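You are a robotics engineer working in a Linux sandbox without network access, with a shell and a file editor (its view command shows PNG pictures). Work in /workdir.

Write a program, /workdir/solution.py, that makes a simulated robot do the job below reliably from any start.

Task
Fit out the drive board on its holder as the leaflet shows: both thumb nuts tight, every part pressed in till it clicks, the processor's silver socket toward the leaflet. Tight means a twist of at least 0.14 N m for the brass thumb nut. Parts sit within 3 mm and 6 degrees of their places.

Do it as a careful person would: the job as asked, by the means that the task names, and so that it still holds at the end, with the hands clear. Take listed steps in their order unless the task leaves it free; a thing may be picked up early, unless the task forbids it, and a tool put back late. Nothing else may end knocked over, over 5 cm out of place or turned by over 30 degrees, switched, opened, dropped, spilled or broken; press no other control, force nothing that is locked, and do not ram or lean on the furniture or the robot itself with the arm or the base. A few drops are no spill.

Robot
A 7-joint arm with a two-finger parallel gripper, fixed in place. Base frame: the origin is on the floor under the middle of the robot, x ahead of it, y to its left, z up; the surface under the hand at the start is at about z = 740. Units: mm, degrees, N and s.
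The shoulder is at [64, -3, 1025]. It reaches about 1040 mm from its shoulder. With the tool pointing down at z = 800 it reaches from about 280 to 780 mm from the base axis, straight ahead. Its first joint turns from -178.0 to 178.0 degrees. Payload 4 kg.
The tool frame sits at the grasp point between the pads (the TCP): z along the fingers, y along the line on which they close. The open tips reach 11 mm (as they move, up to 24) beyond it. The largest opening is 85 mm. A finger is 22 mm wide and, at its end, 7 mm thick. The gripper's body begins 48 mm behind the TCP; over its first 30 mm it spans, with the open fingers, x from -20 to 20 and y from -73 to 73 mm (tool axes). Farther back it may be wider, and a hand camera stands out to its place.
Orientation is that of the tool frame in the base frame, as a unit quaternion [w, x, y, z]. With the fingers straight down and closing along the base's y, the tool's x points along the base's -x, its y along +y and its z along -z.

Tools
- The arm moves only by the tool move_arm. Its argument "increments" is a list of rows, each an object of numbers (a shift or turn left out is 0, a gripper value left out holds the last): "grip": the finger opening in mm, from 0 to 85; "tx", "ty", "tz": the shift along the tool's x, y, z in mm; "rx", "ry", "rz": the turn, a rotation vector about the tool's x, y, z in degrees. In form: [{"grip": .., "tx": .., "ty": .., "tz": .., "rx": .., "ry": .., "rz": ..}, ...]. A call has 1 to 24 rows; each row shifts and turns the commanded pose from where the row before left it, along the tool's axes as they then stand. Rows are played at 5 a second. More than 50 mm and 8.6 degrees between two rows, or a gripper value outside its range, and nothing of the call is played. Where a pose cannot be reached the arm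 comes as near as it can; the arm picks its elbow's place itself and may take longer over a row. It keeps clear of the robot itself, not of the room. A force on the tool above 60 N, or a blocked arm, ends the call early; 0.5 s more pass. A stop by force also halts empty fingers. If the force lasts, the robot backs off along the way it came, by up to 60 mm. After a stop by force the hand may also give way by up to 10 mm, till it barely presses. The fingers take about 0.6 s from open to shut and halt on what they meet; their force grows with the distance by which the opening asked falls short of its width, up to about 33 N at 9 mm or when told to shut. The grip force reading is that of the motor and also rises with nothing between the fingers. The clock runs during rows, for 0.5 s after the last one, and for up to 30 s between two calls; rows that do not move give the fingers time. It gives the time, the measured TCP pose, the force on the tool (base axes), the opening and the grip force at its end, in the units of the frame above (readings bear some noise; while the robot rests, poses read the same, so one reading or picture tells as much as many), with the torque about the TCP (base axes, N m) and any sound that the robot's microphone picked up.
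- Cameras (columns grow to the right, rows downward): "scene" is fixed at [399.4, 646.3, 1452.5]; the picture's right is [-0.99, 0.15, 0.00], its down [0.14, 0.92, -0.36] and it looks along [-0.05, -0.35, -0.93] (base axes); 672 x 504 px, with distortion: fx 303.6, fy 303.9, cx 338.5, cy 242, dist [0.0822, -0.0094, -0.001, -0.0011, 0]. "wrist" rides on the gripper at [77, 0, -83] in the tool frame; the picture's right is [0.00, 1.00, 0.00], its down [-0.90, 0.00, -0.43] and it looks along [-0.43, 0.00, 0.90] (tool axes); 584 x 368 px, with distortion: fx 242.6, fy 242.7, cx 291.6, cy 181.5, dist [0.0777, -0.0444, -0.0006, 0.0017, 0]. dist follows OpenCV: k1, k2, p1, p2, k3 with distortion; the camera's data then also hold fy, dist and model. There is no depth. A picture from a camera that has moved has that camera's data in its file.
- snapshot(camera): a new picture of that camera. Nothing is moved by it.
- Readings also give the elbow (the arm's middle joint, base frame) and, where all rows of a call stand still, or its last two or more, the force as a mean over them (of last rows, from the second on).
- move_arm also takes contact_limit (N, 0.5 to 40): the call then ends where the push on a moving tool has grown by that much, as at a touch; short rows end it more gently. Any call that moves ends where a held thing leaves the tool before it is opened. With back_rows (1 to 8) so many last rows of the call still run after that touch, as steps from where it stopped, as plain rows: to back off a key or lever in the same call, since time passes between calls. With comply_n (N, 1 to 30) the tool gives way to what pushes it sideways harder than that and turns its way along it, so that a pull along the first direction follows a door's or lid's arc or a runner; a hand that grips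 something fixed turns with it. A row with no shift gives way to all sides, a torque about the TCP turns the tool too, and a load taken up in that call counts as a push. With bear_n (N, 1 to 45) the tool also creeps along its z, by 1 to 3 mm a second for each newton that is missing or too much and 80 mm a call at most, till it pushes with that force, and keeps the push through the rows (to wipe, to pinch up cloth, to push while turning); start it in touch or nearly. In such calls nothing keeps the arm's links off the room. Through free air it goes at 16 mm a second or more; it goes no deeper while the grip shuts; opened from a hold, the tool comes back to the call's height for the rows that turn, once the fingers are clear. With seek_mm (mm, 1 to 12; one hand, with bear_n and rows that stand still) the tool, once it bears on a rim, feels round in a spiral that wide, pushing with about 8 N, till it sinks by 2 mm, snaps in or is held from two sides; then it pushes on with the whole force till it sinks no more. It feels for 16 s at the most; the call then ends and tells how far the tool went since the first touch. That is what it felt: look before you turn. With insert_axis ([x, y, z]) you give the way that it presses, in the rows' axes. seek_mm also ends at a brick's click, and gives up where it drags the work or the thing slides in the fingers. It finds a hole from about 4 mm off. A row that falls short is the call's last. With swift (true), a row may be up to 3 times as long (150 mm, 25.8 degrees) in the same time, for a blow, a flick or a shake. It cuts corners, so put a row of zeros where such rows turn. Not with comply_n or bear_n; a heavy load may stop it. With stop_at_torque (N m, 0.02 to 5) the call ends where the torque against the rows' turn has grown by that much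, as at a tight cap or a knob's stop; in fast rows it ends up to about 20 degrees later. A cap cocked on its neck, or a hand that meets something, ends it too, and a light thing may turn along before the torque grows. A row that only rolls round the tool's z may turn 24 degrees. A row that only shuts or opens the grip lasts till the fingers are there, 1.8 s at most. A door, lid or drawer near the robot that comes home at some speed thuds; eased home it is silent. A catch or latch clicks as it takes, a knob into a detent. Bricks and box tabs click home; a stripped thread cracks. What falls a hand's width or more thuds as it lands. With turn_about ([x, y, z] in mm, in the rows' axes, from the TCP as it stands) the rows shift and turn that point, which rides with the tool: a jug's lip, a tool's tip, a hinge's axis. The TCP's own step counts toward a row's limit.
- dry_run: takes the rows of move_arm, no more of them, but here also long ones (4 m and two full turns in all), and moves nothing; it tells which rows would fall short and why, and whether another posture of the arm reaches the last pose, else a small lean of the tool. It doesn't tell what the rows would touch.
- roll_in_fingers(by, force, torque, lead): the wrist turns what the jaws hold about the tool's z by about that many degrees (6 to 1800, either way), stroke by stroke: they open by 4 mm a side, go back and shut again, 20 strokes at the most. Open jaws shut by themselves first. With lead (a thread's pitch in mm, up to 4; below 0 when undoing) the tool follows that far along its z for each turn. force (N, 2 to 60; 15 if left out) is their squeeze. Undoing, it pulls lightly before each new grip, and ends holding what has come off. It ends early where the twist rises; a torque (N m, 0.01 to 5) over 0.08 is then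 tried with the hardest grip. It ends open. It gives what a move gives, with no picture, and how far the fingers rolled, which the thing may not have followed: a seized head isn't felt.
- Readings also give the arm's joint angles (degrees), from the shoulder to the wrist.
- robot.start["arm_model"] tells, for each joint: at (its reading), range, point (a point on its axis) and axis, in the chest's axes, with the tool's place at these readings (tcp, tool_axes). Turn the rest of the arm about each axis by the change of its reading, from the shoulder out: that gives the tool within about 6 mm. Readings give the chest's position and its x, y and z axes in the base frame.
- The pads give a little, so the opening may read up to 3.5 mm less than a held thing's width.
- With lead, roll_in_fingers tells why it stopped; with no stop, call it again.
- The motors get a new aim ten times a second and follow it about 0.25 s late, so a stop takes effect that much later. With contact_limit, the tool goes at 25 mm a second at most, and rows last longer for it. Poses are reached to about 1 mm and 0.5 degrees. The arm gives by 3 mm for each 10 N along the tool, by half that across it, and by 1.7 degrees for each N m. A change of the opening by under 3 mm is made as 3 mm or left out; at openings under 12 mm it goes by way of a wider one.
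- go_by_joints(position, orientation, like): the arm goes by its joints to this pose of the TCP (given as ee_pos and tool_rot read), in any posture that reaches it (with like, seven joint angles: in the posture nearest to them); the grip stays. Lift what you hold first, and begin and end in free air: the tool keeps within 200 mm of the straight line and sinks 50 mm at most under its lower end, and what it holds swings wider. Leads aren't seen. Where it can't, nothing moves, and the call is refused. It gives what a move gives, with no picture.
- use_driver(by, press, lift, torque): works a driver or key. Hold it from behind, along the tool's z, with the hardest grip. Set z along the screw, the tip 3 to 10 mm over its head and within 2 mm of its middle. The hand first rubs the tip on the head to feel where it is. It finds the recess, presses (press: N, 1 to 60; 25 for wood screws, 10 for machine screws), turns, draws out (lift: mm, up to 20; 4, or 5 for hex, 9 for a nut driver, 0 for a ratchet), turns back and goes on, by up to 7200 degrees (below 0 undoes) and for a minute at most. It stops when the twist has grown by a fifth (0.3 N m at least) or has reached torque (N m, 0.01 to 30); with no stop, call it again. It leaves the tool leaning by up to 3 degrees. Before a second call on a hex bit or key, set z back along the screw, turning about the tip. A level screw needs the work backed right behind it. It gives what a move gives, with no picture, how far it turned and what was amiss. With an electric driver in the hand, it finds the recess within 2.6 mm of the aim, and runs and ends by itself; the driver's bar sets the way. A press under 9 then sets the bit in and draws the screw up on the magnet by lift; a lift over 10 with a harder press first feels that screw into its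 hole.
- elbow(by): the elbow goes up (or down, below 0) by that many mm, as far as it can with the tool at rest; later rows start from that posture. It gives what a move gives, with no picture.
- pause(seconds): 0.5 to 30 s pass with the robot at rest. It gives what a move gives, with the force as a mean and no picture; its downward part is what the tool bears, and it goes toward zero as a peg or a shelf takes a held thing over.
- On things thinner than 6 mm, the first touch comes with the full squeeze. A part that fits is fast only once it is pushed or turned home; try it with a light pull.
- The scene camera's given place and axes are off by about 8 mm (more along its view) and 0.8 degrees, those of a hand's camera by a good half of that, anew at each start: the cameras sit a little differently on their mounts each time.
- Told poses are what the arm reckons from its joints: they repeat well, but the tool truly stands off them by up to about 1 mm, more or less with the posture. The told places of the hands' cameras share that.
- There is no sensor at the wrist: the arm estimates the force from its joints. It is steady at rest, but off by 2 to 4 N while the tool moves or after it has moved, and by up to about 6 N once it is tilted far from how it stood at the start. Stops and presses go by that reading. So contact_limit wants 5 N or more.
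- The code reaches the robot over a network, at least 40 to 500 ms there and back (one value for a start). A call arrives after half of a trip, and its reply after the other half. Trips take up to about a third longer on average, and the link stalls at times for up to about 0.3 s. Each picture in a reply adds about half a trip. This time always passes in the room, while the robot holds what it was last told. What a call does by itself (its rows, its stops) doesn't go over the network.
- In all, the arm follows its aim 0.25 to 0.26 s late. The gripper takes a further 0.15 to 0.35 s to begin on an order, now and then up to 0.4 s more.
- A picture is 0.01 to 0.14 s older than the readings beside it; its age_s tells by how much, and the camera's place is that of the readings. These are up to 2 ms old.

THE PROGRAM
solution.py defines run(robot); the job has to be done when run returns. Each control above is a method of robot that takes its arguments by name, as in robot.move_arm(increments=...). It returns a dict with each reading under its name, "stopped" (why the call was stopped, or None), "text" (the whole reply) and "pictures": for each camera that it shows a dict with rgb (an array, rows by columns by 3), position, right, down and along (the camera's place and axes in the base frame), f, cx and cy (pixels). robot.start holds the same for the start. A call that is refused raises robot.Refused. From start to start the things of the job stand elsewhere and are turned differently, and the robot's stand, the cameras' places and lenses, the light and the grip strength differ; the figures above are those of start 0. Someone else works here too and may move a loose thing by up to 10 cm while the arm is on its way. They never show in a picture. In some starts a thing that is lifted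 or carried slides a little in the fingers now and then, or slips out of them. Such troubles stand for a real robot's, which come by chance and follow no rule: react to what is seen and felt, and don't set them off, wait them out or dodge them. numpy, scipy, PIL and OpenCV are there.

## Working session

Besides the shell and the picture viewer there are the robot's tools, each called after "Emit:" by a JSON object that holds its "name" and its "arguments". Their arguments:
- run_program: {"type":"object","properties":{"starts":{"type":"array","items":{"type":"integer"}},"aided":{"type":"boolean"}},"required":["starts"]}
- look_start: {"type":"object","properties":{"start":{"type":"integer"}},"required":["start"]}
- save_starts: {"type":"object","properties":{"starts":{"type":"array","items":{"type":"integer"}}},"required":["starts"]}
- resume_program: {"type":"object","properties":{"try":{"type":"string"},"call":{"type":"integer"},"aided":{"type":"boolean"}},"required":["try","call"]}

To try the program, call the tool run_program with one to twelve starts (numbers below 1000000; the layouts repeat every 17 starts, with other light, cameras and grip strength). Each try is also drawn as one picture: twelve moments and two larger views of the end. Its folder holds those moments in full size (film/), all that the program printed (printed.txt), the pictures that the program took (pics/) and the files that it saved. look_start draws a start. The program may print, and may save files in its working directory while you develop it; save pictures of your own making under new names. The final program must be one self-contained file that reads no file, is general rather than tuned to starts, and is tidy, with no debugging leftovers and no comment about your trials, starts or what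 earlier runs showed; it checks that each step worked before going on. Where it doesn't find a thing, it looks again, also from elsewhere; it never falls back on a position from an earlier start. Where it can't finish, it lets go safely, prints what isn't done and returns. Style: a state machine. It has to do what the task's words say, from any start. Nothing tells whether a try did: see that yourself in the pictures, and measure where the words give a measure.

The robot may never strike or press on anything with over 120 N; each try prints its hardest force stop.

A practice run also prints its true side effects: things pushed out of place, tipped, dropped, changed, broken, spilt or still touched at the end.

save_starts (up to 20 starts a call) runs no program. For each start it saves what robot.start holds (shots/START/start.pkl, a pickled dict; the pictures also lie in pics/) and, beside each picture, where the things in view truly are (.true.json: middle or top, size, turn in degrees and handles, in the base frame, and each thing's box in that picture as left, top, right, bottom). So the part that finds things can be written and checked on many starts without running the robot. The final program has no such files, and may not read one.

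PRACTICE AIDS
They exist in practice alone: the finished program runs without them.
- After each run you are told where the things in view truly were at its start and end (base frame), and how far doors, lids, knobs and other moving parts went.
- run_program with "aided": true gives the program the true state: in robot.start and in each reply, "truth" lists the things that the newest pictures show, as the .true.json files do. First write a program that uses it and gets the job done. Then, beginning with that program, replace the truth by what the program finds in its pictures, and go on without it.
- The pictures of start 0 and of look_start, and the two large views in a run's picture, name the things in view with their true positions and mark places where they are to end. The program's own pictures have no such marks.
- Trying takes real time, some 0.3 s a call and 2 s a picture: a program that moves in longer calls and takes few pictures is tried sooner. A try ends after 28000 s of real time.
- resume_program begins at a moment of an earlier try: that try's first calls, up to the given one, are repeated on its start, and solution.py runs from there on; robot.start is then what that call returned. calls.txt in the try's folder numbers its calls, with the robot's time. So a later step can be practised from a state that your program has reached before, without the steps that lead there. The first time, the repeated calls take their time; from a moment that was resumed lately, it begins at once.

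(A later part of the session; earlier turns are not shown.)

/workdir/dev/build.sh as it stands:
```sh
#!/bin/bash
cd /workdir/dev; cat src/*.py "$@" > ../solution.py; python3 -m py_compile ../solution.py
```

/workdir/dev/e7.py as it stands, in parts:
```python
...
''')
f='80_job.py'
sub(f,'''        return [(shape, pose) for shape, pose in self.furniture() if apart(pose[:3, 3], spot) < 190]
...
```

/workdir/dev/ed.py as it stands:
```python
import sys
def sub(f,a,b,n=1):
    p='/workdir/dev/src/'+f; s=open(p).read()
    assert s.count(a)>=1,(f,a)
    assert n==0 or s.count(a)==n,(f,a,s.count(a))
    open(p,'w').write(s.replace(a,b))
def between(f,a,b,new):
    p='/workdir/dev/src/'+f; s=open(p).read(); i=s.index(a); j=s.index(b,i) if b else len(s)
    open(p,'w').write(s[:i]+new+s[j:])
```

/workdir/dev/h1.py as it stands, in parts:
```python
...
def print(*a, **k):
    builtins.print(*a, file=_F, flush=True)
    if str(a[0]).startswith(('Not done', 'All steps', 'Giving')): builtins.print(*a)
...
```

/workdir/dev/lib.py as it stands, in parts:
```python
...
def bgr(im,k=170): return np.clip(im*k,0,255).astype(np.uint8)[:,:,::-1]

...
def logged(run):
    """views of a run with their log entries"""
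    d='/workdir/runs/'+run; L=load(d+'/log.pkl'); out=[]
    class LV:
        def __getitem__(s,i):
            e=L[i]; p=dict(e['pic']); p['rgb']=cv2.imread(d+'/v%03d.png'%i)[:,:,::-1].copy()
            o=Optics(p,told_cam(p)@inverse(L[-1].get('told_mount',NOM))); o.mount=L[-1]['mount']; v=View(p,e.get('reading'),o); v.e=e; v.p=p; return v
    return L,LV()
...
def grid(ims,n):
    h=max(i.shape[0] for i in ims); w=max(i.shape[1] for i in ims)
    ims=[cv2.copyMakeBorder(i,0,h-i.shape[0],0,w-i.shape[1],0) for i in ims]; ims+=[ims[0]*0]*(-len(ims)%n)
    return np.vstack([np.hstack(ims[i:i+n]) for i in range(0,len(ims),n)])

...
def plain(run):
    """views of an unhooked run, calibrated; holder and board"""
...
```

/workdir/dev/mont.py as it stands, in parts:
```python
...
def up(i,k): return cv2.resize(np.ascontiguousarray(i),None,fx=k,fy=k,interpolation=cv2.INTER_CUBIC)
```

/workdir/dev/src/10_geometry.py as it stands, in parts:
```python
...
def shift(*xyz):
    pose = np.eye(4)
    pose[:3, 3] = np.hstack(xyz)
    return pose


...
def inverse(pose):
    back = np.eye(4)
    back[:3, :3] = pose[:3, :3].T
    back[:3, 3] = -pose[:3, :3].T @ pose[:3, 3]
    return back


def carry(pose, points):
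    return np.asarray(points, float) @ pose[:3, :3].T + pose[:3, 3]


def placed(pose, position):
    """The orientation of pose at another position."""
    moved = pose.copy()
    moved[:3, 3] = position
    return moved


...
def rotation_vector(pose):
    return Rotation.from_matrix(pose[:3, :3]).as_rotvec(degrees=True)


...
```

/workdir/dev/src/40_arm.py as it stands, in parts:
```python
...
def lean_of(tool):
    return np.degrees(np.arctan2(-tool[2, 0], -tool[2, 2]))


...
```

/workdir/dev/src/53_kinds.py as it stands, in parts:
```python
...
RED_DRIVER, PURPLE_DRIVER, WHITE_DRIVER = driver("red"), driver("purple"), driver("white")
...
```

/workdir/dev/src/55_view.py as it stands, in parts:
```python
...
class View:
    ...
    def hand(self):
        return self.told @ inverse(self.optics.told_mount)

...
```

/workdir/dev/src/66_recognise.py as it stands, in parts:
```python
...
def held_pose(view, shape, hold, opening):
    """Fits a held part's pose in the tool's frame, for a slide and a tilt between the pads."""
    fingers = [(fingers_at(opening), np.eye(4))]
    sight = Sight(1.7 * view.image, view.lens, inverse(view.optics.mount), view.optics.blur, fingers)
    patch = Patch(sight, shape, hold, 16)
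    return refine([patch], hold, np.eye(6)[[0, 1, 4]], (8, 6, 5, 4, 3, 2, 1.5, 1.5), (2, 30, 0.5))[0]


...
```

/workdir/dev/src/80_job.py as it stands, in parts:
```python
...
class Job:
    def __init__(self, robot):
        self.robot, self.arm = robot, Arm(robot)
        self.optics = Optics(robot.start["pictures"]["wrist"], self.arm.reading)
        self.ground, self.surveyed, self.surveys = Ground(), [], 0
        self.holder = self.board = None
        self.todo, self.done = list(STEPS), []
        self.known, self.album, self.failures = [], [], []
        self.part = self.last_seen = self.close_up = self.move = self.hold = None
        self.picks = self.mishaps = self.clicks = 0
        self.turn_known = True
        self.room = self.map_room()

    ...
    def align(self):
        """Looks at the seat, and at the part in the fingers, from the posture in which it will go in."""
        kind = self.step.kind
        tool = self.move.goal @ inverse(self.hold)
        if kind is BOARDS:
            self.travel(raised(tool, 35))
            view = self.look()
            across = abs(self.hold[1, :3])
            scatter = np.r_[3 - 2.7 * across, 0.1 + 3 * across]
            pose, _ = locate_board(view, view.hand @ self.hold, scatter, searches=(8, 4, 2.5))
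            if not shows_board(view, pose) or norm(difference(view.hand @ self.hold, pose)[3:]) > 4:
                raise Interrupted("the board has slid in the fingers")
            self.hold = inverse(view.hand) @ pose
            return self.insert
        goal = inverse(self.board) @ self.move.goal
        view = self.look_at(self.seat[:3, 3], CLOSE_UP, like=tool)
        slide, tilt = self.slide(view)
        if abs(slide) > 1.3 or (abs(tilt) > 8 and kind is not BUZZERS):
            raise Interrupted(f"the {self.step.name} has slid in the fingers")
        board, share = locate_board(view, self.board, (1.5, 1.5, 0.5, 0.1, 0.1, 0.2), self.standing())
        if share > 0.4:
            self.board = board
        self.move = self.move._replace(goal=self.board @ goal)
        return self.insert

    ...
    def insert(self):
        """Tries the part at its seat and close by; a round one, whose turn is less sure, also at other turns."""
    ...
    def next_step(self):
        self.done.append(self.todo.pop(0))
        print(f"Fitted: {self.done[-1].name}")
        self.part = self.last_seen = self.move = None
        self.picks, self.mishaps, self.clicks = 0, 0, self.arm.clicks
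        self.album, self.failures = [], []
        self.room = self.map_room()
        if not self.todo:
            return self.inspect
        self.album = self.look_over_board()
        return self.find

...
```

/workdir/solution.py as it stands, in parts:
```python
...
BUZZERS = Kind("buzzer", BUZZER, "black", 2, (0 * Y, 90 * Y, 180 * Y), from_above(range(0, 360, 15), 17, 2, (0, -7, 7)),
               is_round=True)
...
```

View /tmp/a.png

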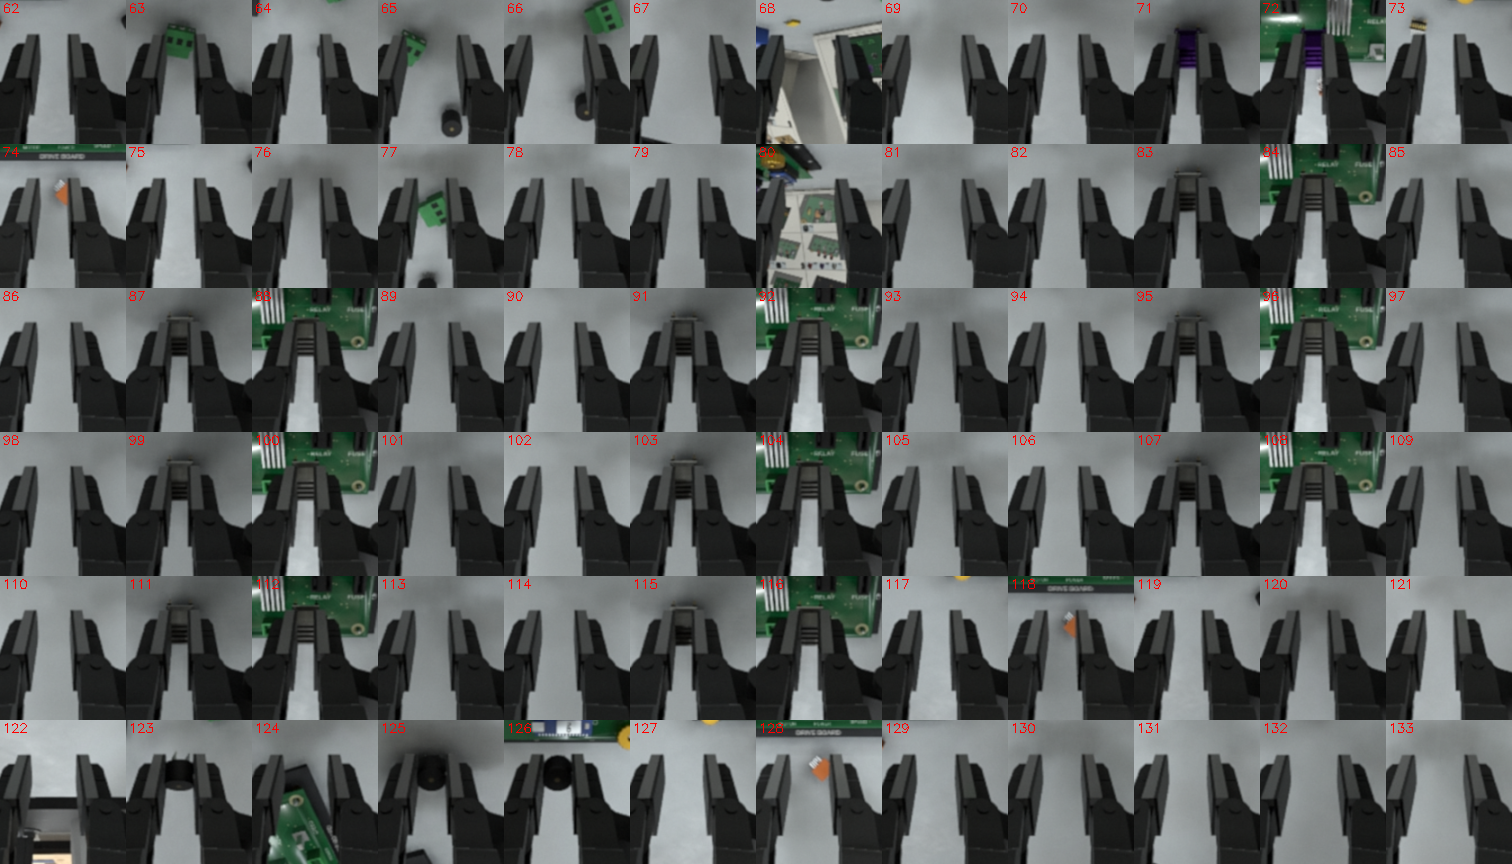

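```bash
cd /workdir/dev; grep -n -A40 "^def grasps" src/70_room.py | head -70; cat > t77.py <<'E'
from lib import *
L,W=logged('067_start2028')
h=[e for e in L if e['name']=='align' and e['step']==6][-1]; print(h['hold'],h['opening'])
V,H,B=plain('077_start3031'); sh=WHITE_DRIVER.shape; ims=[]
def slide(v,hold,o):
    seen=held_pose(v,sh,hold,o); return (carry(seen,sh.middle)-carry(hold,sh.middle))[0],rotation_vector(seen@inverse(hold))[1],seen
for i in range(83,117,4):
    a,b=V[i],V[i+1]; o=h['opening']
    hold=inverse(a.hand)@placed(a.hand@h['hold'],(a.hand@h['hold'])[:3,3])
    s1,t1,p1=slide(a,hold,o); s2,t2,p2=slide(b,shift(s1*X)@hold,o); s3,t3,_=slide(b,hold,o)
    print(i,'pick %.1f %.0f | align %.1f %.0f | align from nominal %.1f %.0f'%(s1,t1,s2,t2,s3,t3),'lean',round(lean_of(a.hand)),round(lean_of(b.hand)))
    if i in (83,99,115):
        for v in (a,b): ims.append(up(bgr(v.image,260)[185:255,255:330],4))
cv2.imwrite('/tmp/a.png',grid(ims,6))
E
OMP_NUM_THREADS=1 python3 t77.py
```

```text
[[ 0.    1.   -0.    0.65]
 [ 1.   -0.    0.   -0.  ]
 [ 0.   -0.   -1.   29.74]
 [ 0.    0.    0.    1.  ]] 9.9
cal 12 0.1630236254275879 [620.34 245.86 740.15]
83 pick -0.2 6 | align -0.9 -9 | align from nominal -1.1 -9 lean 0 0
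87 pick -0.9 3 | align -0.2 1 | align from nominal -1.5 -8 lean 0 0
91 pick -1.1 -1 | align 0.5 10 | align from nominal -1.6 -9 lean 0 0
95 pick -0.3 4 | align -0.8 -9 | align from nominal -1.2 -9 lean 0 0
99 pick -1.1 0 | align 0.5 8 | align from nominal -1.3 -8 lean 0 0
103 pick -0.3 3 | align -0.7 -9 | align from nominal -1.0 -9 lean 0 0
107 pick -0.7 2 | align -1.3 -8 | align from nominal -1.8 -8 lean 0 0
111 pick -0.3 4 | align -0.9 -9 | align from nominal -1.2 -9 lean 0 0
115 pick -1.3 1 | align -1.2 -10 | align from nominal -2.3 -8 lean 0 0
```

View /tmp/a.png

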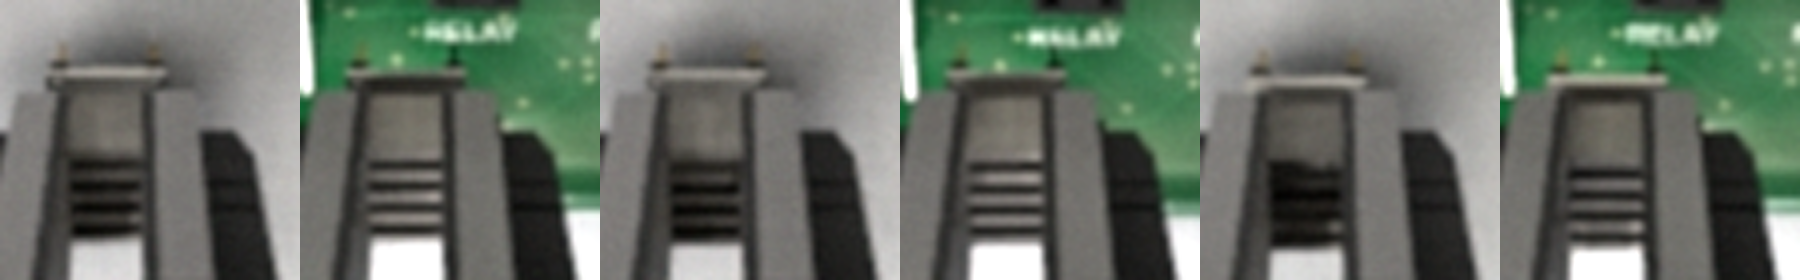

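```bash
cd /workdir/dev; cp -r src src_old13; cat > /tmp/e.py <<'E'
import sys; sys.path.insert(0,'/workdir/dev')
from ed import *
sub('80_job.py','self.picks = self.mishaps = self.clicks = 0','self.picks = self.mishaps = self.slides = self.clicks = 0')
sub('80_job.py','self.picks, self.mishaps, self.clicks = 0, 0, self.arm.clicks','self.picks, self.mishaps, self.slides, self.clicks = 0, 0, 0, self.arm.clicks')
sub('80_job.py','''from the posture in which it will go in."""
''','''from the posture in which it will go in.

        A slight slide that shows after every new grip is a trick of the light, so then only a large one counts."""
''')
sub('80_job.py','''        if abs(slide) > 1.3 or (abs(tilt) > 8 and kind is not BUZZERS):
''','''        allowance = 1 if self.slides < 2 else 2
        if abs(slide) > 1.3 * allowance or (abs(tilt) > 8 * allowance and kind is not BUZZERS):
            self.slides += 1
''')
E
python3 /tmp/e.py; ./build.sh; awk 'length>120' ../solution.py; diff final_v4.py ../solution.py; cp ../solution.py final_v5.py
```

```text
1882c1882
<         self.picks = self.mishaps = self.clicks = 0
---
>         self.picks = self.mishaps = self.slides = self.clicks = 0
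2302c2302,2304
<         """Looks at the seat, and at the part in the fingers, from the posture in which it will go in."""
---
>         """Looks at the seat, and at the part in the fingers, from the posture in which it will go in.
> 
>         A slight slide that shows after every new grip is a trick of the light, so then only a large one counts."""
2318c2320,2322
<         if abs(slide) > 1.3 or (abs(tilt) > 8 and kind is not BUZZERS):
---
>         allowance = 1 if self.slides < 2 else 2
>         if abs(slide) > 1.3 * allowance or (abs(tilt) > 8 * allowance and kind is not BUZZERS):
>             self.slides += 1
2443c2447
<         self.picks, self.mishaps, self.clicks = 0, 0, self.arm.clicks
---
>         self.picks, self.mishaps, self.slides, self.clicks = 0, 0, 0, self.arm.clicks
```

Emit:
{"name": "run_program", "arguments": {"starts": [3031,3037,3038,3039,3040,3041,3042,3043,3044,3045,3046,3047]}}

```text
start 3031: the program ran to its end; ended at 2072 s after 919 calls; force stops 0; side effects: none; picture: runs/078_start3031/film.png
truly, at the start (base frame, mm): green drive board middle [752.0, 486.0, 754.0], turned 30.0 degrees; brass thumb nut middle [462.0, 184.0, 747.0], turned 46.0 degrees; brass thumb nut middle [550.0, 116.0, 747.0], turned -68.0 degrees; blue processor module middle [475.0, 128.0, 747.0], turned -20.0 degrees; red motor driver middle [720.0, 248.0, 747.0], turned 178.0 degrees; purple motor driver middle [646.0, 11.0, 747.0], turned 152.0 degrees; white motor driver middle [514.0, 379.0, 747.0], turned 166.0 degrees; orange relay middle [519.0, 243.0, 748.0], turned 46.0 degrees; round buzzer middle [524.0, 66.0, 749.0], turned 73.0 degrees; yellow fuse middle [744.0, -34.0, 742.0], turned -166.0 degrees; green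 terminal block middle [745.0, 111.0, 746.0], turned 100.0 degrees; green terminal block middle [595.0, 66.0, 746.0], turned 34.0 degrees; grey speed knob middle [684.0, 74.0, 748.0], turned -32.0 degrees
truly, at the end (base frame, mm): green drive board middle [619.0, 245.0, 772.0], turned -90.0 degrees; brass thumb nut middle [569.0, 321.0, 767.0], turned 47.0 degrees; brass thumb nut middle [671.0, 169.0, 767.0], turned 26.0 degrees; blue processor module middle [622.0, 311.0, 769.0], turned -90.0 degrees; red motor driver middle [657.0, 289.0, 773.0], turned 90.0 degrees; purple motor driver middle [657.0, 249.0, 773.0], turned 90.0 degrees; white motor driver middle [657.0, 209.0, 773.0], turned 90.0 degrees; orange relay middle [618.0, 203.0, 773.0], turned -90.0 degrees; round buzzer middle [619.0, 275.0, 771.0], turned 89.0 degrees; yellow fuse middle [618.0, 173.0, 772.0], turned -91.0 degrees; green terminal block middle [575.0, 277.0, 773.0], turned -90.0 degrees; green terminal block middle [575.0, 241.0, 773.0], turned 90.0 degrees; grey speed knob middle [577.0, 203.0, 775.0], turned -77.0 degrees
Fitted: board
Fitted: first thumb nut
Fitted: second thumb nut
Fitted: processor
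Interrupted: the fingers did not close on the red driver
Fitted: red driver
Fitted: purple driver
Interrupted: the white driver has slid in the fingers
Interrupted: the white driver has slid in the fingers
Fitted: white driver
Fitted: buzzer
Fitted: relay
Interrupted: the fingers did not close on the fuse
Fitted: fuse
Fitted: first terminal block
Fitted: second terminal block
Fitted: knob
All steps are done.

start 3037: the program ran to its end; ended at 2157 s after 892 calls; force stops 0; side effects: none; picture: runs/078_start3037/film.png
truly, at the start (base frame, mm): green drive board middle [662.0, 524.0, 754.0], turned 146.0 degrees; brass thumb nut middle [428.0, 385.0, 747.0], turned 8.0 degrees; brass thumb nut middle [435.0, 454.0, 747.0], turned 129.0 degrees; blue processor module middle [381.0, 290.0, 747.0], turned 2.0 degrees; red motor driver middle [454.0, 331.0, 747.0], turned 11.0 degrees; purple motor driver middle [543.0, 60.0, 747.0], turned 61.0 degrees; white motor driver middle [448.0, 56.0, 747.0], turned -74.0 degrees; orange relay middle [751.0, 254.0, 748.0], turned -50.0 degrees; round buzzer middle [632.0, 80.0, 749.0], turned -72.0 degrees; yellow fuse middle [567.0, 140.0, 745.0], turned -51.0 degrees; green terminal block middle [495.0, 54.0, 746.0], turned 166.0 degrees; green terminal block middle [554.0, 14.0, 746.0], turned -114.0 degrees; grey speed knob middle [718.0, 113.0, 748.0], turned -89.0 degrees; small gripper middle [515.0, -105.0, 801.0], turned -90.0 degrees; wooden gripper stand middle [515.0, -105.0, 786.0], turned -90.0 degrees; grey fuse stand middle [690.0, 170.0, 744.0], turned -90.0 degrees
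truly, at the end (base frame, mm): green drive board middle [569.0, 245.0, 772.0], turned -90.0 degrees; brass thumb nut middle [519.0, 321.0, 767.0], turned -85.0 degrees; brass thumb nut middle [621.0, 169.0, 767.0], turned -136.0 degrees; blue processor module middle [572.0, 311.0, 769.0], turned -90.0 degrees; red motor driver middle [607.0, 289.0, 773.0], turned -90.0 degrees; purple motor driver middle [607.0, 249.0, 773.0], turned 90.0 degrees; white motor driver middle [607.0, 209.0, 773.0], turned 90.0 degrees; orange relay middle [568.0, 203.0, 773.0], turned -90.0 degrees; round buzzer middle [569.0, 275.0, 771.0], turned 91.0 degrees; yellow fuse middle [568.0, 173.0, 772.0], turned -90.0 degrees; green terminal block middle [525.0, 277.0, 773.0], turned -90.0 degrees; green terminal block middle [525.0, 241.0, 773.0], turned 90.0 degrees; grey speed knob middle [527.0, 203.0, 775.0], turned -74.0 degrees; grey fuse stand middle [690.0, 170.0, 744.0], turned -90.0 degrees
truly, parts that move: flat brown box lid flap turns from 90 (shut) to 0 (open) degrees: 0 at the start, 0 to 0 on the way, 0 at the end
Fitted: board
Interrupted: the first thumb nut has slid in the fingers
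Fitted: first thumb nut
Fitted: second thumb nut
Fitted: processor
Fitted: red driver
Fitted: purple driver
Fitted: white driver
Fitted: buzzer
Fitted: relay
Fitted: fuse
Interrupted: the first terminal block has slid in the fingers
Interrupted: stopped in row 5: the held thing left the tool; the commanded pose is now the measured one
Fitted: first terminal block
Fitted: second terminal block
Fitted: knob
All steps are done.

start 3038: the program ran to its end; ended at 2199 s after 879 calls; force stops 0; side effects: none; picture: runs/078_start3038/film.png
truly, at the start (base frame, mm): green drive board middle [535.0, 453.0, 754.0], turned -149.0 degrees; brass thumb nut middle [728.0, 367.0, 747.0], turned -94.0 degrees; brass thumb nut middle [494.0, 270.0, 747.0], turned -54.0 degrees; blue processor module middle [443.0, 186.0, 747.0], turned 54.0 degrees; red motor driver middle [661.0, 7.0, 747.0], turned 168.0 degrees; purple motor driver middle [510.0, 146.0, 747.0], turned 139.0 degrees; white motor driver middle [720.0, 273.0, 747.0], turned 155.0 degrees; orange relay middle [543.0, 9.0, 748.0], turned 15.0 degrees; round buzzer middle [724.0, 225.0, 749.0], turned 37.0 degrees; yellow fuse middle [784.0, 302.0, 742.0], turned 147.0 degrees; green terminal block middle [632.0, 67.0, 746.0], turned -98.0 degrees; green terminal block middle [705.0, 70.0, 746.0], turned 176.0 degrees; grey speed knob middle [460.0, -30.0, 748.0], turned -110.0 degrees; small gripper middle [565.0, -155.0, 801.0], turned -90.0 degrees; wrist servo middle [554.0, -245.0, 772.0], turned -90.0 degrees; wooden gripper stand middle [565.0, -155.0, 786.0], turned -90.0 degrees
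truly, at the end (base frame, mm): green drive board middle [619.0, 194.0, 772.0], turned -90.0 degrees; brass thumb nut middle [569.0, 271.0, 767.0], turned -120.0 degrees; brass thumb nut middle [671.0, 119.0, 767.0], turned 63.0 degrees; blue processor module middle [622.0, 260.0, 769.0], turned -90.0 degrees; red motor driver middle [657.0, 238.0, 773.0], turned 91.0 degrees; purple motor driver middle [657.0, 198.0, 773.0], turned 90.0 degrees; white motor driver middle [657.0, 158.0, 773.0], turned -90.0 degrees; orange relay middle [618.0, 152.0, 773.0], turned 90.0 degrees; round buzzer middle [619.0, 224.0, 771.0], turned -90.0 degrees; yellow fuse middle [618.0, 122.0, 772.0], turned -90.0 degrees; green terminal block middle [575.0, 226.0, 773.0], turned -90.0 degrees; green terminal block middle [575.0, 190.0, 773.0], turned 90.0 degrees; grey speed knob middle [577.0, 152.0, 775.0], turned -7.0 degrees
truly, parts that move: flat brown box lid flap turns from 90 (shut) to 0 (open) degrees: 0 at the start, 0 to 0 on the way, 0 at the end
Fitted: board
Fitted: first thumb nut
Interrupted: stopped in row 24: the held thing left the tool; the commanded pose is now the measured one
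Fitted: second thumb nut
Fitted: processor
Fitted: red driver
Fitted: purple driver
Fitted: white driver
Fitted: buzzer
Fitted: relay
Fitted: fuse
Fitted: first terminal block
Fitted: second terminal block
Fitted: knob
All steps are done.

start 3039: the program ran to its end; ended at 2326 s after 902 calls; force stops 0; side effects: none; picture: runs/078_start3039/film.png
truly, at the start (base frame, mm): green drive board middle [455.0, 271.0, 754.0], turned 16.0 degrees; brass thumb nut middle [524.0, 150.0, 747.0], turned 100.0 degrees; brass thumb nut middle [690.0, -74.0, 747.0], turned 33.0 degrees; blue processor module middle [634.0, -61.0, 747.0], turned -10.0 degrees; red motor driver middle [772.0, 121.0, 747.0], turned -71.0 degrees; purple motor driver middle [396.0, -44.0, 747.0], turned -154.0 degrees; white motor driver middle [455.0, 35.0, 747.0], turned -163.0 degrees; orange relay middle [534.0, -60.0, 748.0], turned -154.0 degrees; round buzzer middle [471.0, 121.0, 749.0], turned -140.0 degrees; yellow fuse middle [473.0, -113.0, 742.0], turned -175.0 degrees; green terminal block middle [729.0, 104.0, 746.0], turned 16.0 degrees; green terminal block middle [602.0, -189.0, 746.0], turned -117.0 degrees; grey speed knob middle [564.0, -113.0, 748.0], turned -113.0 degrees; small gripper middle [565.0, -255.0, 801.0], turned -90.0 degrees; wooden gripper stand middle [565.0, -255.0, 786.0], turned -90.0 degrees; wrist servo middle [554.0, -345.0, 772.0], turned -90.0 degrees
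truly, at the end (base frame, mm): green drive board middle [619.0, 95.0, 772.0], turned -90.0 degrees; brass thumb nut middle [569.0, 171.0, 767.0], turned 99.0 degrees; brass thumb nut middle [671.0, 19.0, 767.0], turned -169.0 degrees; blue processor module middle [622.0, 161.0, 770.0], turned -90.0 degrees; red motor driver middle [657.0, 140.0, 773.0], turned 90.0 degrees; purple motor driver middle [657.0, 100.0, 773.0], turned 90.0 degrees; white motor driver middle [657.0, 60.0, 773.0], turned 90.0 degrees; orange relay middle [618.0, 54.0, 773.0], turned 90.0 degrees; round buzzer middle [619.0, 125.0, 771.0], turned 91.0 degrees; yellow fuse middle [618.0, 24.0, 771.0], turned -90.0 degrees; green terminal block middle [575.0, 127.0, 773.0], turned -90.0 degrees; green terminal block middle [575.0, 91.0, 773.0], turned 90.0 degrees; grey speed knob middle [577.0, 53.0, 775.0], turned -96.0 degrees
truly, parts that move: flat brown box lid flap turns from 90 (shut) to 0 (open) degrees: 0 at the start, 0 to 0 on the way, 0 at the end; flat brown box right lid wing turns from 90 (shut) to 0 (open) degrees: 0 at the start, 0 to 0 on the way, 0 at the end; flat brown box lid turns from 90 (shut) to 0 (open) degrees: 0 at the start, 0 to 0 on the way, 0 at the end
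Fitted: board
Fitted: first thumb nut
Interrupted: stopped in row 16: the held thing left the tool; the commanded pose is now the measured one
Fitted: second thumb nut
Fitted: processor
Fitted: red driver
Fitted: purple driver
Fitted: white driver
Fitted: buzzer
Interrupted: stopped in row 9: the held thing left the tool; the commanded pose is now the measured one
Fitted: relay
Fitted: fuse
Fitted: first terminal block
Fitted: second terminal block
Interrupted: the knob has slid in the fingers
Fitted: knob
All steps are done.

start 3040: the program ran to its end; ended at 1959 s after 849 calls; force stops 0; side effects: none; picture: runs/078_start3040/film.png
truly, at the start (base frame, mm): green drive board middle [570.0, 390.0, 754.0], turned 0.0 degrees; brass thumb nut middle [735.0, 327.0, 747.0], turned 7.0 degrees; brass thumb nut middle [649.0, 483.0, 747.0], turned 101.0 degrees; blue processor module middle [510.0, -84.0, 747.0], turned -26.0 degrees; red motor driver middle [673.0, 178.0, 747.0], turned 107.0 degrees; purple motor driver middle [400.0, 112.0, 747.0], turned 152.0 degrees; white motor driver middle [361.0, 161.0, 747.0], turned -164.0 degrees; orange relay middle [716.0, -48.0, 748.0], turned 175.0 degrees; round buzzer middle [556.0, 305.0, 749.0], turned 24.0 degrees; yellow fuse middle [442.0, 241.0, 742.0], turned -61.0 degrees; green terminal block middle [732.0, 239.0, 746.0], turned 71.0 degrees; green terminal block middle [522.0, 35.0, 746.0], turned -43.0 degrees; grey speed knob middle [636.0, 40.0, 748.0], turned -98.0 degrees; grey fuse stand middle [690.0, 120.0, 744.0], turned -90.0 degrees
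truly, at the end (base frame, mm): green drive board middle [569.0, 195.0, 772.0], turned -90.0 degrees; brass thumb nut middle [519.0, 271.0, 767.0], turned 2.0 degrees; brass thumb nut middle [621.0, 119.0, 767.0], turned -167.0 degrees; blue processor module middle [572.0, 261.0, 769.0], turned -90.0 degrees; red motor driver middle [607.0, 239.0, 773.0], turned -90.0 degrees; purple motor driver middle [607.0, 199.0, 773.0], turned 90.0 degrees; white motor driver middle [607.0, 159.0, 773.0], turned 90.0 degrees; orange relay middle [568.0, 153.0, 773.0], turned 90.0 degrees; round buzzer middle [569.0, 225.0, 771.0], turned -90.0 degrees; yellow fuse middle [568.0, 123.0, 772.0], turned -90.0 degrees; green terminal block middle [525.0, 191.0, 773.0], turned 90.0 degrees; green terminal block middle [525.0, 227.0, 773.0], turned -89.0 degrees; grey speed knob middle [527.0, 153.0, 775.0], turned -82.0 degrees; grey fuse stand middle [690.0, 120.0, 744.0], turned -90.0 degrees
truly, parts that move: flat brown box lid flap turns from 90 (shut) to 0 (open) degrees: 0 at the start, 0 to 0 on the way, 0 at the end
Fitted: board
Fitted: first thumb nut
Fitted: second thumb nut
Fitted: processor
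Fitted: red driver
Fitted: purple driver
Fitted: white driver
Fitted: buzzer
Fitted: relay
Fitted: fuse
Fitted: first terminal block
Fitted: second terminal block
Fitted: knob
All steps are done.

start 3041: the program ran to its end; ended at 2212 s after 948 calls; force stops 0; side effects: none; picture: runs/078_start3041/film.png
truly, at the start (base frame, mm): green drive board middle [467.0, 613.0, 754.0], turned -109.0 degrees; brass thumb nut middle [684.0, 214.0, 747.0], turned -158.0 degrees; blue processor module middle [517.0, 166.0, 747.0], turned -165.0 degrees; red motor driver middle [410.0, 266.0, 747.0], turned -126.0 degrees; purple motor driver middle [394.0, 180.0, 747.0], turned 164.0 degrees; white motor driver middle [666.0, 268.0, 747.0], turned -86.0 degrees; orange relay middle [413.0, 439.0, 748.0], turned -79.0 degrees; round buzzer middle [488.0, 234.0, 749.0], turned -58.0 degrees; yellow fuse middle [425.0, 328.0, 742.0], turned -179.0 degrees; green terminal block middle [417.0, 382.0, 746.0], turned -162.0 degrees; green terminal block middle [711.0, 150.0, 746.0], turned 94.0 degrees; grey speed knob middle [635.0, 190.0, 748.0], turned -160.0 degrees; small gripper middle [515.0, 45.0, 801.0], turned -90.0 degrees
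truly, at the end (base frame, mm): green drive board middle [570.0, 395.0, 772.0], turned -90.0 degrees; brass thumb nut middle [519.0, 471.0, 767.0], turned 107.0 degrees; brass thumb nut middle [621.0, 319.0, 767.0], turned 106.0 degrees; blue processor module middle [572.0, 461.0, 769.0], turned -90.0 degrees; red motor driver middle [608.0, 439.0, 773.0], turned 90.0 degrees; purple motor driver middle [608.0, 399.0, 773.0], turned -89.0 degrees; white motor driver middle [608.0, 359.0, 773.0], turned -89.0 degrees; orange relay middle [569.0, 353.0, 773.0], turned -90.0 degrees; yellow fuse middle [568.0, 323.0, 772.0], turned -90.0 degrees; green terminal block middle [526.0, 427.0, 773.0], turned 90.0 degrees; green terminal block middle [526.0, 391.0, 773.0], turned 91.0 degrees; grey speed knob middle [528.0, 353.0, 775.0], turned -180.0 degrees; small gripper middle [515.0, 45.0, 801.0], turned -90.0 degrees; wooden gripper stand middle [515.0, 45.0, 786.0], turned -90.0 degrees; grey fuse stand middle [690.0, 320.0, 744.0], turned -90.0 degrees; servo controller middle [605.0, 45.0, 751.0], turned -90.0 degrees
Fitted: board
Interrupted: stopped in row 5: the held thing left the tool; the commanded pose is now the measured one
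Fitted: first thumb nut
Fitted: second thumb nut
Interrupted: stopped in row 18: the held thing left the tool; the commanded pose is now the measured one
Fitted: processor
Fitted: red driver
Fitted: purple driver
Fitted: white driver
Interrupted: stopped in row 5: the held thing left the tool; the commanded pose is now the measured one
Fitted: buzzer
Fitted: relay
Fitted: fuse
Fitted: first terminal block
Fitted: second terminal block
Fitted: knob
All steps are done.

start 3042: the program ran to its end; ended at 1885 s after 843 calls; force stops 0; side effects: none; picture: runs/078_start3042/film.png
truly, at the start (base frame, mm): green drive board middle [490.0, 375.0, 754.0], turned 55.0 degrees; brass thumb nut middle [498.0, -90.0, 747.0], turned -107.0 degrees; brass thumb nut middle [468.0, 193.0, 747.0], turned -84.0 degrees; blue processor module middle [772.0, 5.0, 747.0], turned -102.0 degrees; red motor driver middle [546.0, 20.0, 747.0], turned -133.0 degrees; purple motor driver middle [667.0, -1.0, 747.0], turned 131.0 degrees; white motor driver middle [685.0, 369.0, 747.0], turned -55.0 degrees; orange relay middle [667.0, -89.0, 748.0], turned 149.0 degrees; round buzzer middle [742.0, -125.0, 749.0], turned 13.0 degrees; yellow fuse middle [755.0, 218.0, 742.0], turned -70.0 degrees; green terminal block middle [747.0, 146.0, 746.0], turned 83.0 degrees; green terminal block middle [580.0, -99.0, 746.0], turned -126.0 degrees; grey speed knob middle [594.0, -24.0, 748.0], turned -143.0 degrees; small gripper middle [565.0, -205.0, 801.0], turned -90.0 degrees; wooden gripper stand middle [565.0, -205.0, 786.0], turned -90.0 degrees; grey fuse stand middle [740.0, 70.0, 744.0], turned -90.0 degrees
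truly, at the end (base frame, mm): green drive board middle [619.0, 145.0, 772.0], turned -90.0 degrees; brass thumb nut middle [671.0, 69.0, 767.0], turned 106.0 degrees; brass thumb nut middle [569.0, 221.0, 767.0], turned -80.0 degrees; blue processor module middle [622.0, 211.0, 770.0], turned -90.0 degrees; red motor driver middle [657.0, 189.0, 773.0], turned 91.0 degrees; purple motor driver middle [657.0, 149.0, 773.0], turned 90.0 degrees; white motor driver middle [657.0, 109.0, 773.0], turned 91.0 degrees; orange relay middle [618.0, 103.0, 773.0], turned 90.0 degrees; round buzzer middle [619.0, 175.0, 771.0], turned -87.0 degrees; yellow fuse middle [618.0, 73.0, 771.0], turned -90.0 degrees; green terminal block middle [575.0, 177.0, 773.0], turned -90.0 degrees; green terminal block middle [575.0, 141.0, 773.0], turned 91.0 degrees; grey speed knob middle [577.0, 103.0, 775.0], turned -97.0 degrees
truly, parts that move: flat brown box lid flap turns from 90 (shut) to 0 (open) degrees: 0 at the start, 0 to 0 on the way, 0 at the end; flat brown box right lid wing turns from 90 (shut) to 0 (open) degrees: 0 at the start, 0 to 0 on the way, 0 at the end
Fitted: board
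Fitted: first thumb nut
Fitted: second thumb nut
Fitted: processor
Interrupted: the fingers did not close on the red driver
Fitted: red driver
Fitted: purple driver
Fitted: white driver
Fitted: buzzer
Fitted: relay
Fitted: fuse
Fitted: first terminal block
Fitted: second terminal block
Fitted: knob
All steps are done.

start 3043: the program ran to its end; ended at 2012 s after 829 calls; force stops 0; side effects: none; picture: runs/078_start3043/film.png
truly, at the start (base frame, mm): green drive board middle [566.0, 505.0, 754.0], turned -119.0 degrees; brass thumb nut middle [700.0, 376.0, 747.0], turned 135.0 degrees; brass thumb nut middle [422.0, 102.0, 747.0], turned -146.0 degrees; blue processor module middle [446.0, 322.0, 747.0], turned -7.0 degrees; red motor driver middle [600.0, -82.0, 747.0], turned 89.0 degrees; purple motor driver middle [343.0, 4.0, 747.0], turned 10.0 degrees; white motor driver middle [767.0, -50.0, 747.0], turned 148.0 degrees; orange relay middle [435.0, 178.0, 748.0], turned 92.0 degrees; round buzzer middle [645.0, 256.0, 749.0], turned 141.0 degrees; yellow fuse middle [604.0, 44.0, 742.0], turned 67.0 degrees; green terminal block middle [579.0, 333.0, 746.0], turned -114.0 degrees; green terminal block middle [521.0, 21.0, 746.0], turned 51.0 degrees; grey speed knob middle [639.0, -82.0, 748.0], turned 28.0 degrees; grey fuse stand middle [690.0, 120.0, 744.0], turned -90.0 degrees; board leaflet middle [871.0, 194.0, 873.0], turned -87.0 degrees
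truly, at the end (base frame, mm): green drive board middle [569.0, 195.0, 772.0], turned -90.0 degrees; brass thumb nut middle [519.0, 271.0, 767.0], turned -106.0 degrees; brass thumb nut middle [621.0, 119.0, 767.0], turned -47.0 degrees; blue processor module middle [572.0, 261.0, 769.0], turned -90.0 degrees; red motor driver middle [607.0, 239.0, 773.0], turned 90.0 degrees; purple motor driver middle [607.0, 199.0, 773.0], turned 91.0 degrees; white motor driver middle [607.0, 159.0, 773.0], turned 90.0 degrees; orange relay middle [568.0, 152.0, 773.0], turned 90.0 degrees; round buzzer middle [569.0, 225.0, 771.0], turned -87.0 degrees; yellow fuse middle [568.0, 123.0, 771.0], turned -90.0 degrees; green terminal block middle [525.0, 227.0, 773.0], turned 91.0 degrees; green terminal block middle [525.0, 191.0, 773.0], turned 90.0 degrees; grey speed knob middle [527.0, 153.0, 775.0], turned 88.0 degrees; grey fuse stand middle [690.0, 120.0, 744.0], turned -90.0 degrees
truly, parts that move: flat brown box lid flap turns from 90 (shut) to 0 (open) degrees: 0 at the start, 0 to 0 on the way, 0 at the end
Fitted: board
Fitted: first thumb nut
Fitted: second thumb nut
Fitted: processor
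Interrupted: the red driver has slid in the fingers
Fitted: red driver
Fitted: purple driver
Fitted: white driver
Fitted: buzzer
Fitted: relay
Fitted: fuse
Fitted: first terminal block
Fitted: second terminal block
Interrupted: the fingers did not close on the knob
Fitted: knob
All steps are done.

start 3044: the program ran to its end; ended at 2055 s after 906 calls; force stops 0; side effects: none; picture: runs/078_start3044/film.png
truly, at the start (base frame, mm): green drive board middle [473.0, 274.0, 754.0], turned -99.0 degrees; brass thumb nut middle [841.0, 381.0, 747.0], turned -128.0 degrees; brass thumb nut middle [658.0, 385.0, 747.0], turned -125.0 degrees; blue processor module middle [470.0, 136.0, 747.0], turned 13.0 degrees; red motor driver middle [750.0, 195.0, 747.0], turned -116.0 degrees; purple motor driver middle [842.0, 111.0, 747.0], turned 4.0 degrees; white motor driver middle [707.0, -84.0, 747.0], turned -45.0 degrees; orange relay middle [465.0, 67.0, 748.0], turned 35.0 degrees; round buzzer middle [500.0, 17.0, 749.0], turned 98.0 degrees; yellow fuse middle [815.0, 192.0, 742.0], turned -98.0 degrees; green terminal block middle [675.0, 35.0, 746.0], turned -142.0 degrees; green terminal block middle [634.0, -95.0, 746.0], turned -120.0 degrees; grey speed knob middle [554.0, 151.0, 748.0], turned 62.0 degrees
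truly, at the end (base frame, mm): green drive board middle [669.0, 195.0, 772.0], turned -90.0 degrees; brass thumb nut middle [721.0, 119.0, 767.0], turned 20.0 degrees; brass thumb nut middle [619.0, 271.0, 767.0], turned 147.0 degrees; blue processor module middle [672.0, 261.0, 769.0], turned -91.0 degrees; red motor driver middle [707.0, 239.0, 773.0], turned 90.0 degrees; purple motor driver middle [707.0, 199.0, 773.0], turned 90.0 degrees; white motor driver middle [707.0, 159.0, 773.0], turned 90.0 degrees; orange relay middle [668.0, 153.0, 773.0], turned 90.0 degrees; round buzzer middle [669.0, 225.0, 771.0], turned 93.0 degrees; yellow fuse middle [668.0, 123.0, 771.0], turned -90.0 degrees; green terminal block middle [625.0, 227.0, 773.0], turned -90.0 degrees; green terminal block middle [625.0, 191.0, 773.0], turned 90.0 degrees; grey speed knob middle [627.0, 153.0, 775.0], turned 106.0 degrees
truly, parts that move: flat brown box lid flap turns from 90 (shut) to 0 (open) degrees: 0 at the start, 0 to 0 on the way, 0 at the end
Fitted: board
Fitted: first thumb nut
Fitted: second thumb nut
Fitted: processor
Fitted: red driver
Fitted: purple driver
Fitted: white driver
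Fitted: buzzer
Interrupted: stopped in row 5: the held thing left the tool; the commanded pose is now the measured one
Fitted: relay
Fitted: fuse
Interrupted: stopped in row 6: the held thing left the tool; the commanded pose is now the measured one
Fitted: first terminal block
Fitted: second terminal block
Fitted: knob
All steps are done.

start 3045: the program ran to its end; ended at 2151 s after 842 calls; force stops 0; side effects: none; picture: runs/078_start3045/film.png
truly, at the start (base frame, mm): green drive board middle [533.0, 476.0, 754.0], turned 106.0 degrees; brass thumb nut middle [504.0, 205.0, 747.0], turned -150.0 degrees; brass thumb nut middle [647.0, 382.0, 747.0], turned -108.0 degrees; blue processor module middle [542.0, 44.0, 747.0], turned 89.0 degrees; red motor driver middle [715.0, 170.0, 747.0], turned 86.0 degrees; purple motor driver middle [749.0, 12.0, 747.0], turned -121.0 degrees; white motor driver middle [506.0, 282.0, 747.0], turned -129.0 degrees; orange relay middle [418.0, 16.0, 748.0], turned -49.0 degrees; round buzzer middle [390.0, 207.0, 749.0], turned -133.0 degrees; yellow fuse middle [607.0, -90.0, 742.0], turned 59.0 degrees; green terminal block middle [589.0, -35.0, 746.0], turned 101.0 degrees; green terminal block middle [762.0, 206.0, 746.0], turned 147.0 degrees; grey speed knob middle [797.0, 354.0, 748.0], turned -120.0 degrees
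truly, at the end (base frame, mm): green drive board middle [619.0, 195.0, 772.0], turned -90.0 degrees; brass thumb nut middle [671.0, 119.0, 767.0], turned -59.0 degrees; brass thumb nut middle [569.0, 271.0, 767.0], turned -47.0 degrees; blue processor module middle [622.0, 261.0, 769.0], turned -90.0 degrees; red motor driver middle [657.0, 239.0, 773.0], turned 90.0 degrees; purple motor driver middle [657.0, 199.0, 773.0], turned 90.0 degrees; white motor driver middle [657.0, 159.0, 773.0], turned 90.0 degrees; orange relay middle [418.0, 16.0, 748.0], turned -49.0 degrees; yellow fuse middle [607.0, -90.0, 742.0], turned 59.0 degrees; green terminal block middle [589.0, -35.0, 746.0], turned 101.0 degrees; green terminal block middle [762.0, 206.0, 746.0], turned 147.0 degrees; grey speed knob middle [797.0, 354.0, 748.0], turned -120.0 degrees
truly, parts that move: flat brown box lid flap turns from 90 (shut) to 0 (open) degrees: 0 at the start, 0 to 0 on the way, 0 at the end
Fitted: board
Fitted: first thumb nut
Fitted: second thumb nut
Fitted: processor
Fitted: red driver
Fitted: purple driver
Fitted: white driver
Interrupted: stopped in row 11: the held thing left the tool; the commanded pose is now the measured one
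Interrupted: stopped in row 10: the held thing left the tool; the commanded pose is now the measured one
Interrupted: stopped in row 18: the held thing left the tool; the commanded pose is now the measured one
Giving up: the buzzer is not to be seen
Not done: buzzer, relay, fuse, first terminal block, second terminal block, knob

start 3046: the program ran to its end; ended at 1826 s after 823 calls; force stops 0; side effects: none; picture: runs/078_start3046/film.png
truly, at the start (base frame, mm): green drive board middle [738.0, 369.0, 754.0], turned 51.0 degrees; brass thumb nut middle [829.0, -62.0, 747.0], turned 134.0 degrees; brass thumb nut middle [510.0, 157.0, 747.0], turned -115.0 degrees; blue processor module middle [505.0, 22.0, 747.0], turned -99.0 degrees; red motor driver middle [760.0, -39.0, 747.0], turned 106.0 degrees; purple motor driver middle [755.0, 228.0, 747.0], turned 111.0 degrees; white motor driver middle [577.0, -73.0, 747.0], turned 154.0 degrees; orange relay middle [651.0, -112.0, 748.0], turned -95.0 degrees; round buzzer middle [540.0, 108.0, 749.0], turned 31.0 degrees; yellow fuse middle [771.0, 133.0, 742.0], turned 108.0 degrees; green terminal block middle [604.0, -159.0, 746.0], turned 103.0 degrees; green terminal block middle [519.0, -124.0, 746.0], turned 54.0 degrees; grey speed knob middle [465.0, -54.0, 748.0], turned 88.0 degrees
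truly, at the end (base frame, mm): green drive board middle [670.0, 95.0, 772.0], turned -90.0 degrees; brass thumb nut middle [619.0, 171.0, 767.0], turned -178.0 degrees; brass thumb nut middle [721.0, 19.0, 767.0], turned 83.0 degrees; blue processor module middle [672.0, 161.0, 769.0], turned -90.0 degrees; red motor driver middle [708.0, 139.0, 773.0], turned 91.0 degrees; purple motor driver middle [708.0, 99.0, 773.0], turned 90.0 degrees; white motor driver middle [708.0, 59.0, 773.0], turned 91.0 degrees; orange relay middle [669.0, 53.0, 773.0], turned -90.0 degrees; round buzzer middle [670.0, 125.0, 771.0], turned -87.0 degrees; yellow fuse middle [669.0, 23.0, 771.0], turned -90.0 degrees; green terminal block middle [626.0, 91.0, 773.0], turned 90.0 degrees; green terminal block middle [626.0, 127.0, 773.0], turned -90.0 degrees; grey speed knob middle [628.0, 53.0, 775.0], turned 178.0 degrees
truly, parts that move: flat brown box lid flap turns from 90 (shut) to 0 (open) degrees: 0 at the start, 0 to 0 on the way, 0 at the end; flat brown box right lid wing turns from 90 (shut) to 0 (open) degrees: 0 at the start, 0 to 0 on the way, 0 at the end; flat brown box lid turns from 90 (shut) to 0 (open) degrees: 0 at the start, 0 to 0 on the way, 0 at the end
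Fitted: board
Fitted: first thumb nut
Fitted: second thumb nut
Fitted: processor
Fitted: red driver
Fitted: purple driver
Fitted: white driver
Fitted: buzzer
Fitted: relay
Fitted: fuse
Fitted: first terminal block
Fitted: second terminal block
Fitted: knob
All steps are done.

start 3047: the program ran to its end; ended at 1958 s after 800 calls; force stops 0; side effects: none; picture: runs/078_start3047/film.png
truly, at the start (base frame, mm): green drive board middle [702.0, 347.0, 754.0], turned 19.0 degrees; brass thumb nut middle [598.0, 137.0, 747.0], turned 127.0 degrees; brass thumb nut middle [836.0, 317.0, 747.0], turned 91.0 degrees; blue processor module middle [754.0, -35.0, 747.0], turned 161.0 degrees; red motor driver middle [550.0, 15.0, 747.0], turned 73.0 degrees; purple motor driver middle [573.0, 73.0, 747.0], turned -79.0 degrees; white motor driver middle [632.0, -25.0, 747.0], turned 137.0 degrees; orange relay middle [625.0, -110.0, 748.0], turned 4.0 degrees; round buzzer middle [659.0, 36.0, 749.0], turned -56.0 degrees; yellow fuse middle [707.0, -122.0, 742.0], turned 21.0 degrees; green terminal block middle [837.0, -25.0, 746.0], turned 45.0 degrees; green terminal block middle [868.0, 125.0, 746.0], turned -149.0 degrees; grey speed knob middle [686.0, -45.0, 748.0], turned -124.0 degrees; small gripper middle [665.0, -205.0, 801.0], turned -90.0 degrees; wooden gripper stand middle [665.0, -205.0, 786.0], turned -90.0 degrees; wrist servo middle [654.0, -295.0, 772.0], turned -90.0 degrees
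truly, at the end (base frame, mm): green drive board middle [720.0, 146.0, 772.0], turned -90.0 degrees; brass thumb nut middle [771.0, 69.0, 767.0], turned -139.0 degrees; brass thumb nut middle [669.0, 221.0, 767.0], turned 94.0 degrees; blue processor module middle [723.0, 212.0, 770.0], turned -90.0 degrees; red motor driver middle [758.0, 189.0, 773.0], turned 89.0 degrees; purple motor driver middle [758.0, 149.0, 773.0], turned 90.0 degrees; white motor driver middle [757.0, 109.0, 773.0], turned 90.0 degrees; orange relay middle [718.0, 104.0, 773.0], turned -90.0 degrees; round buzzer middle [720.0, 176.0, 771.0], turned 90.0 degrees; yellow fuse middle [718.0, 74.0, 771.0], turned -90.0 degrees; green terminal block middle [676.0, 142.0, 773.0], turned 90.0 degrees; green terminal block middle [676.0, 178.0, 773.0], turned 90.0 degrees; grey speed knob middle [677.0, 104.0, 775.0], turned -80.0 degrees
truly, parts that move: flat brown box lid flap turns from 90 (shut) to 0 (open) degrees: 0 at the start, 0 to 0 on the way, 0 at the end
Fitted: board
Fitted: first thumb nut
Fitted: second thumb nut
Fitted: processor
Fitted: red driver
Fitted: purple driver
Fitted: white driver
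Fitted: buzzer
Fitted: relay
Interrupted: stopped in row 3: the held thing left the tool; the commanded pose is now the measured one
Fitted: fuse
Fitted: first terminal block
Fitted: second terminal block
Fitted: knob
All steps are done.
```

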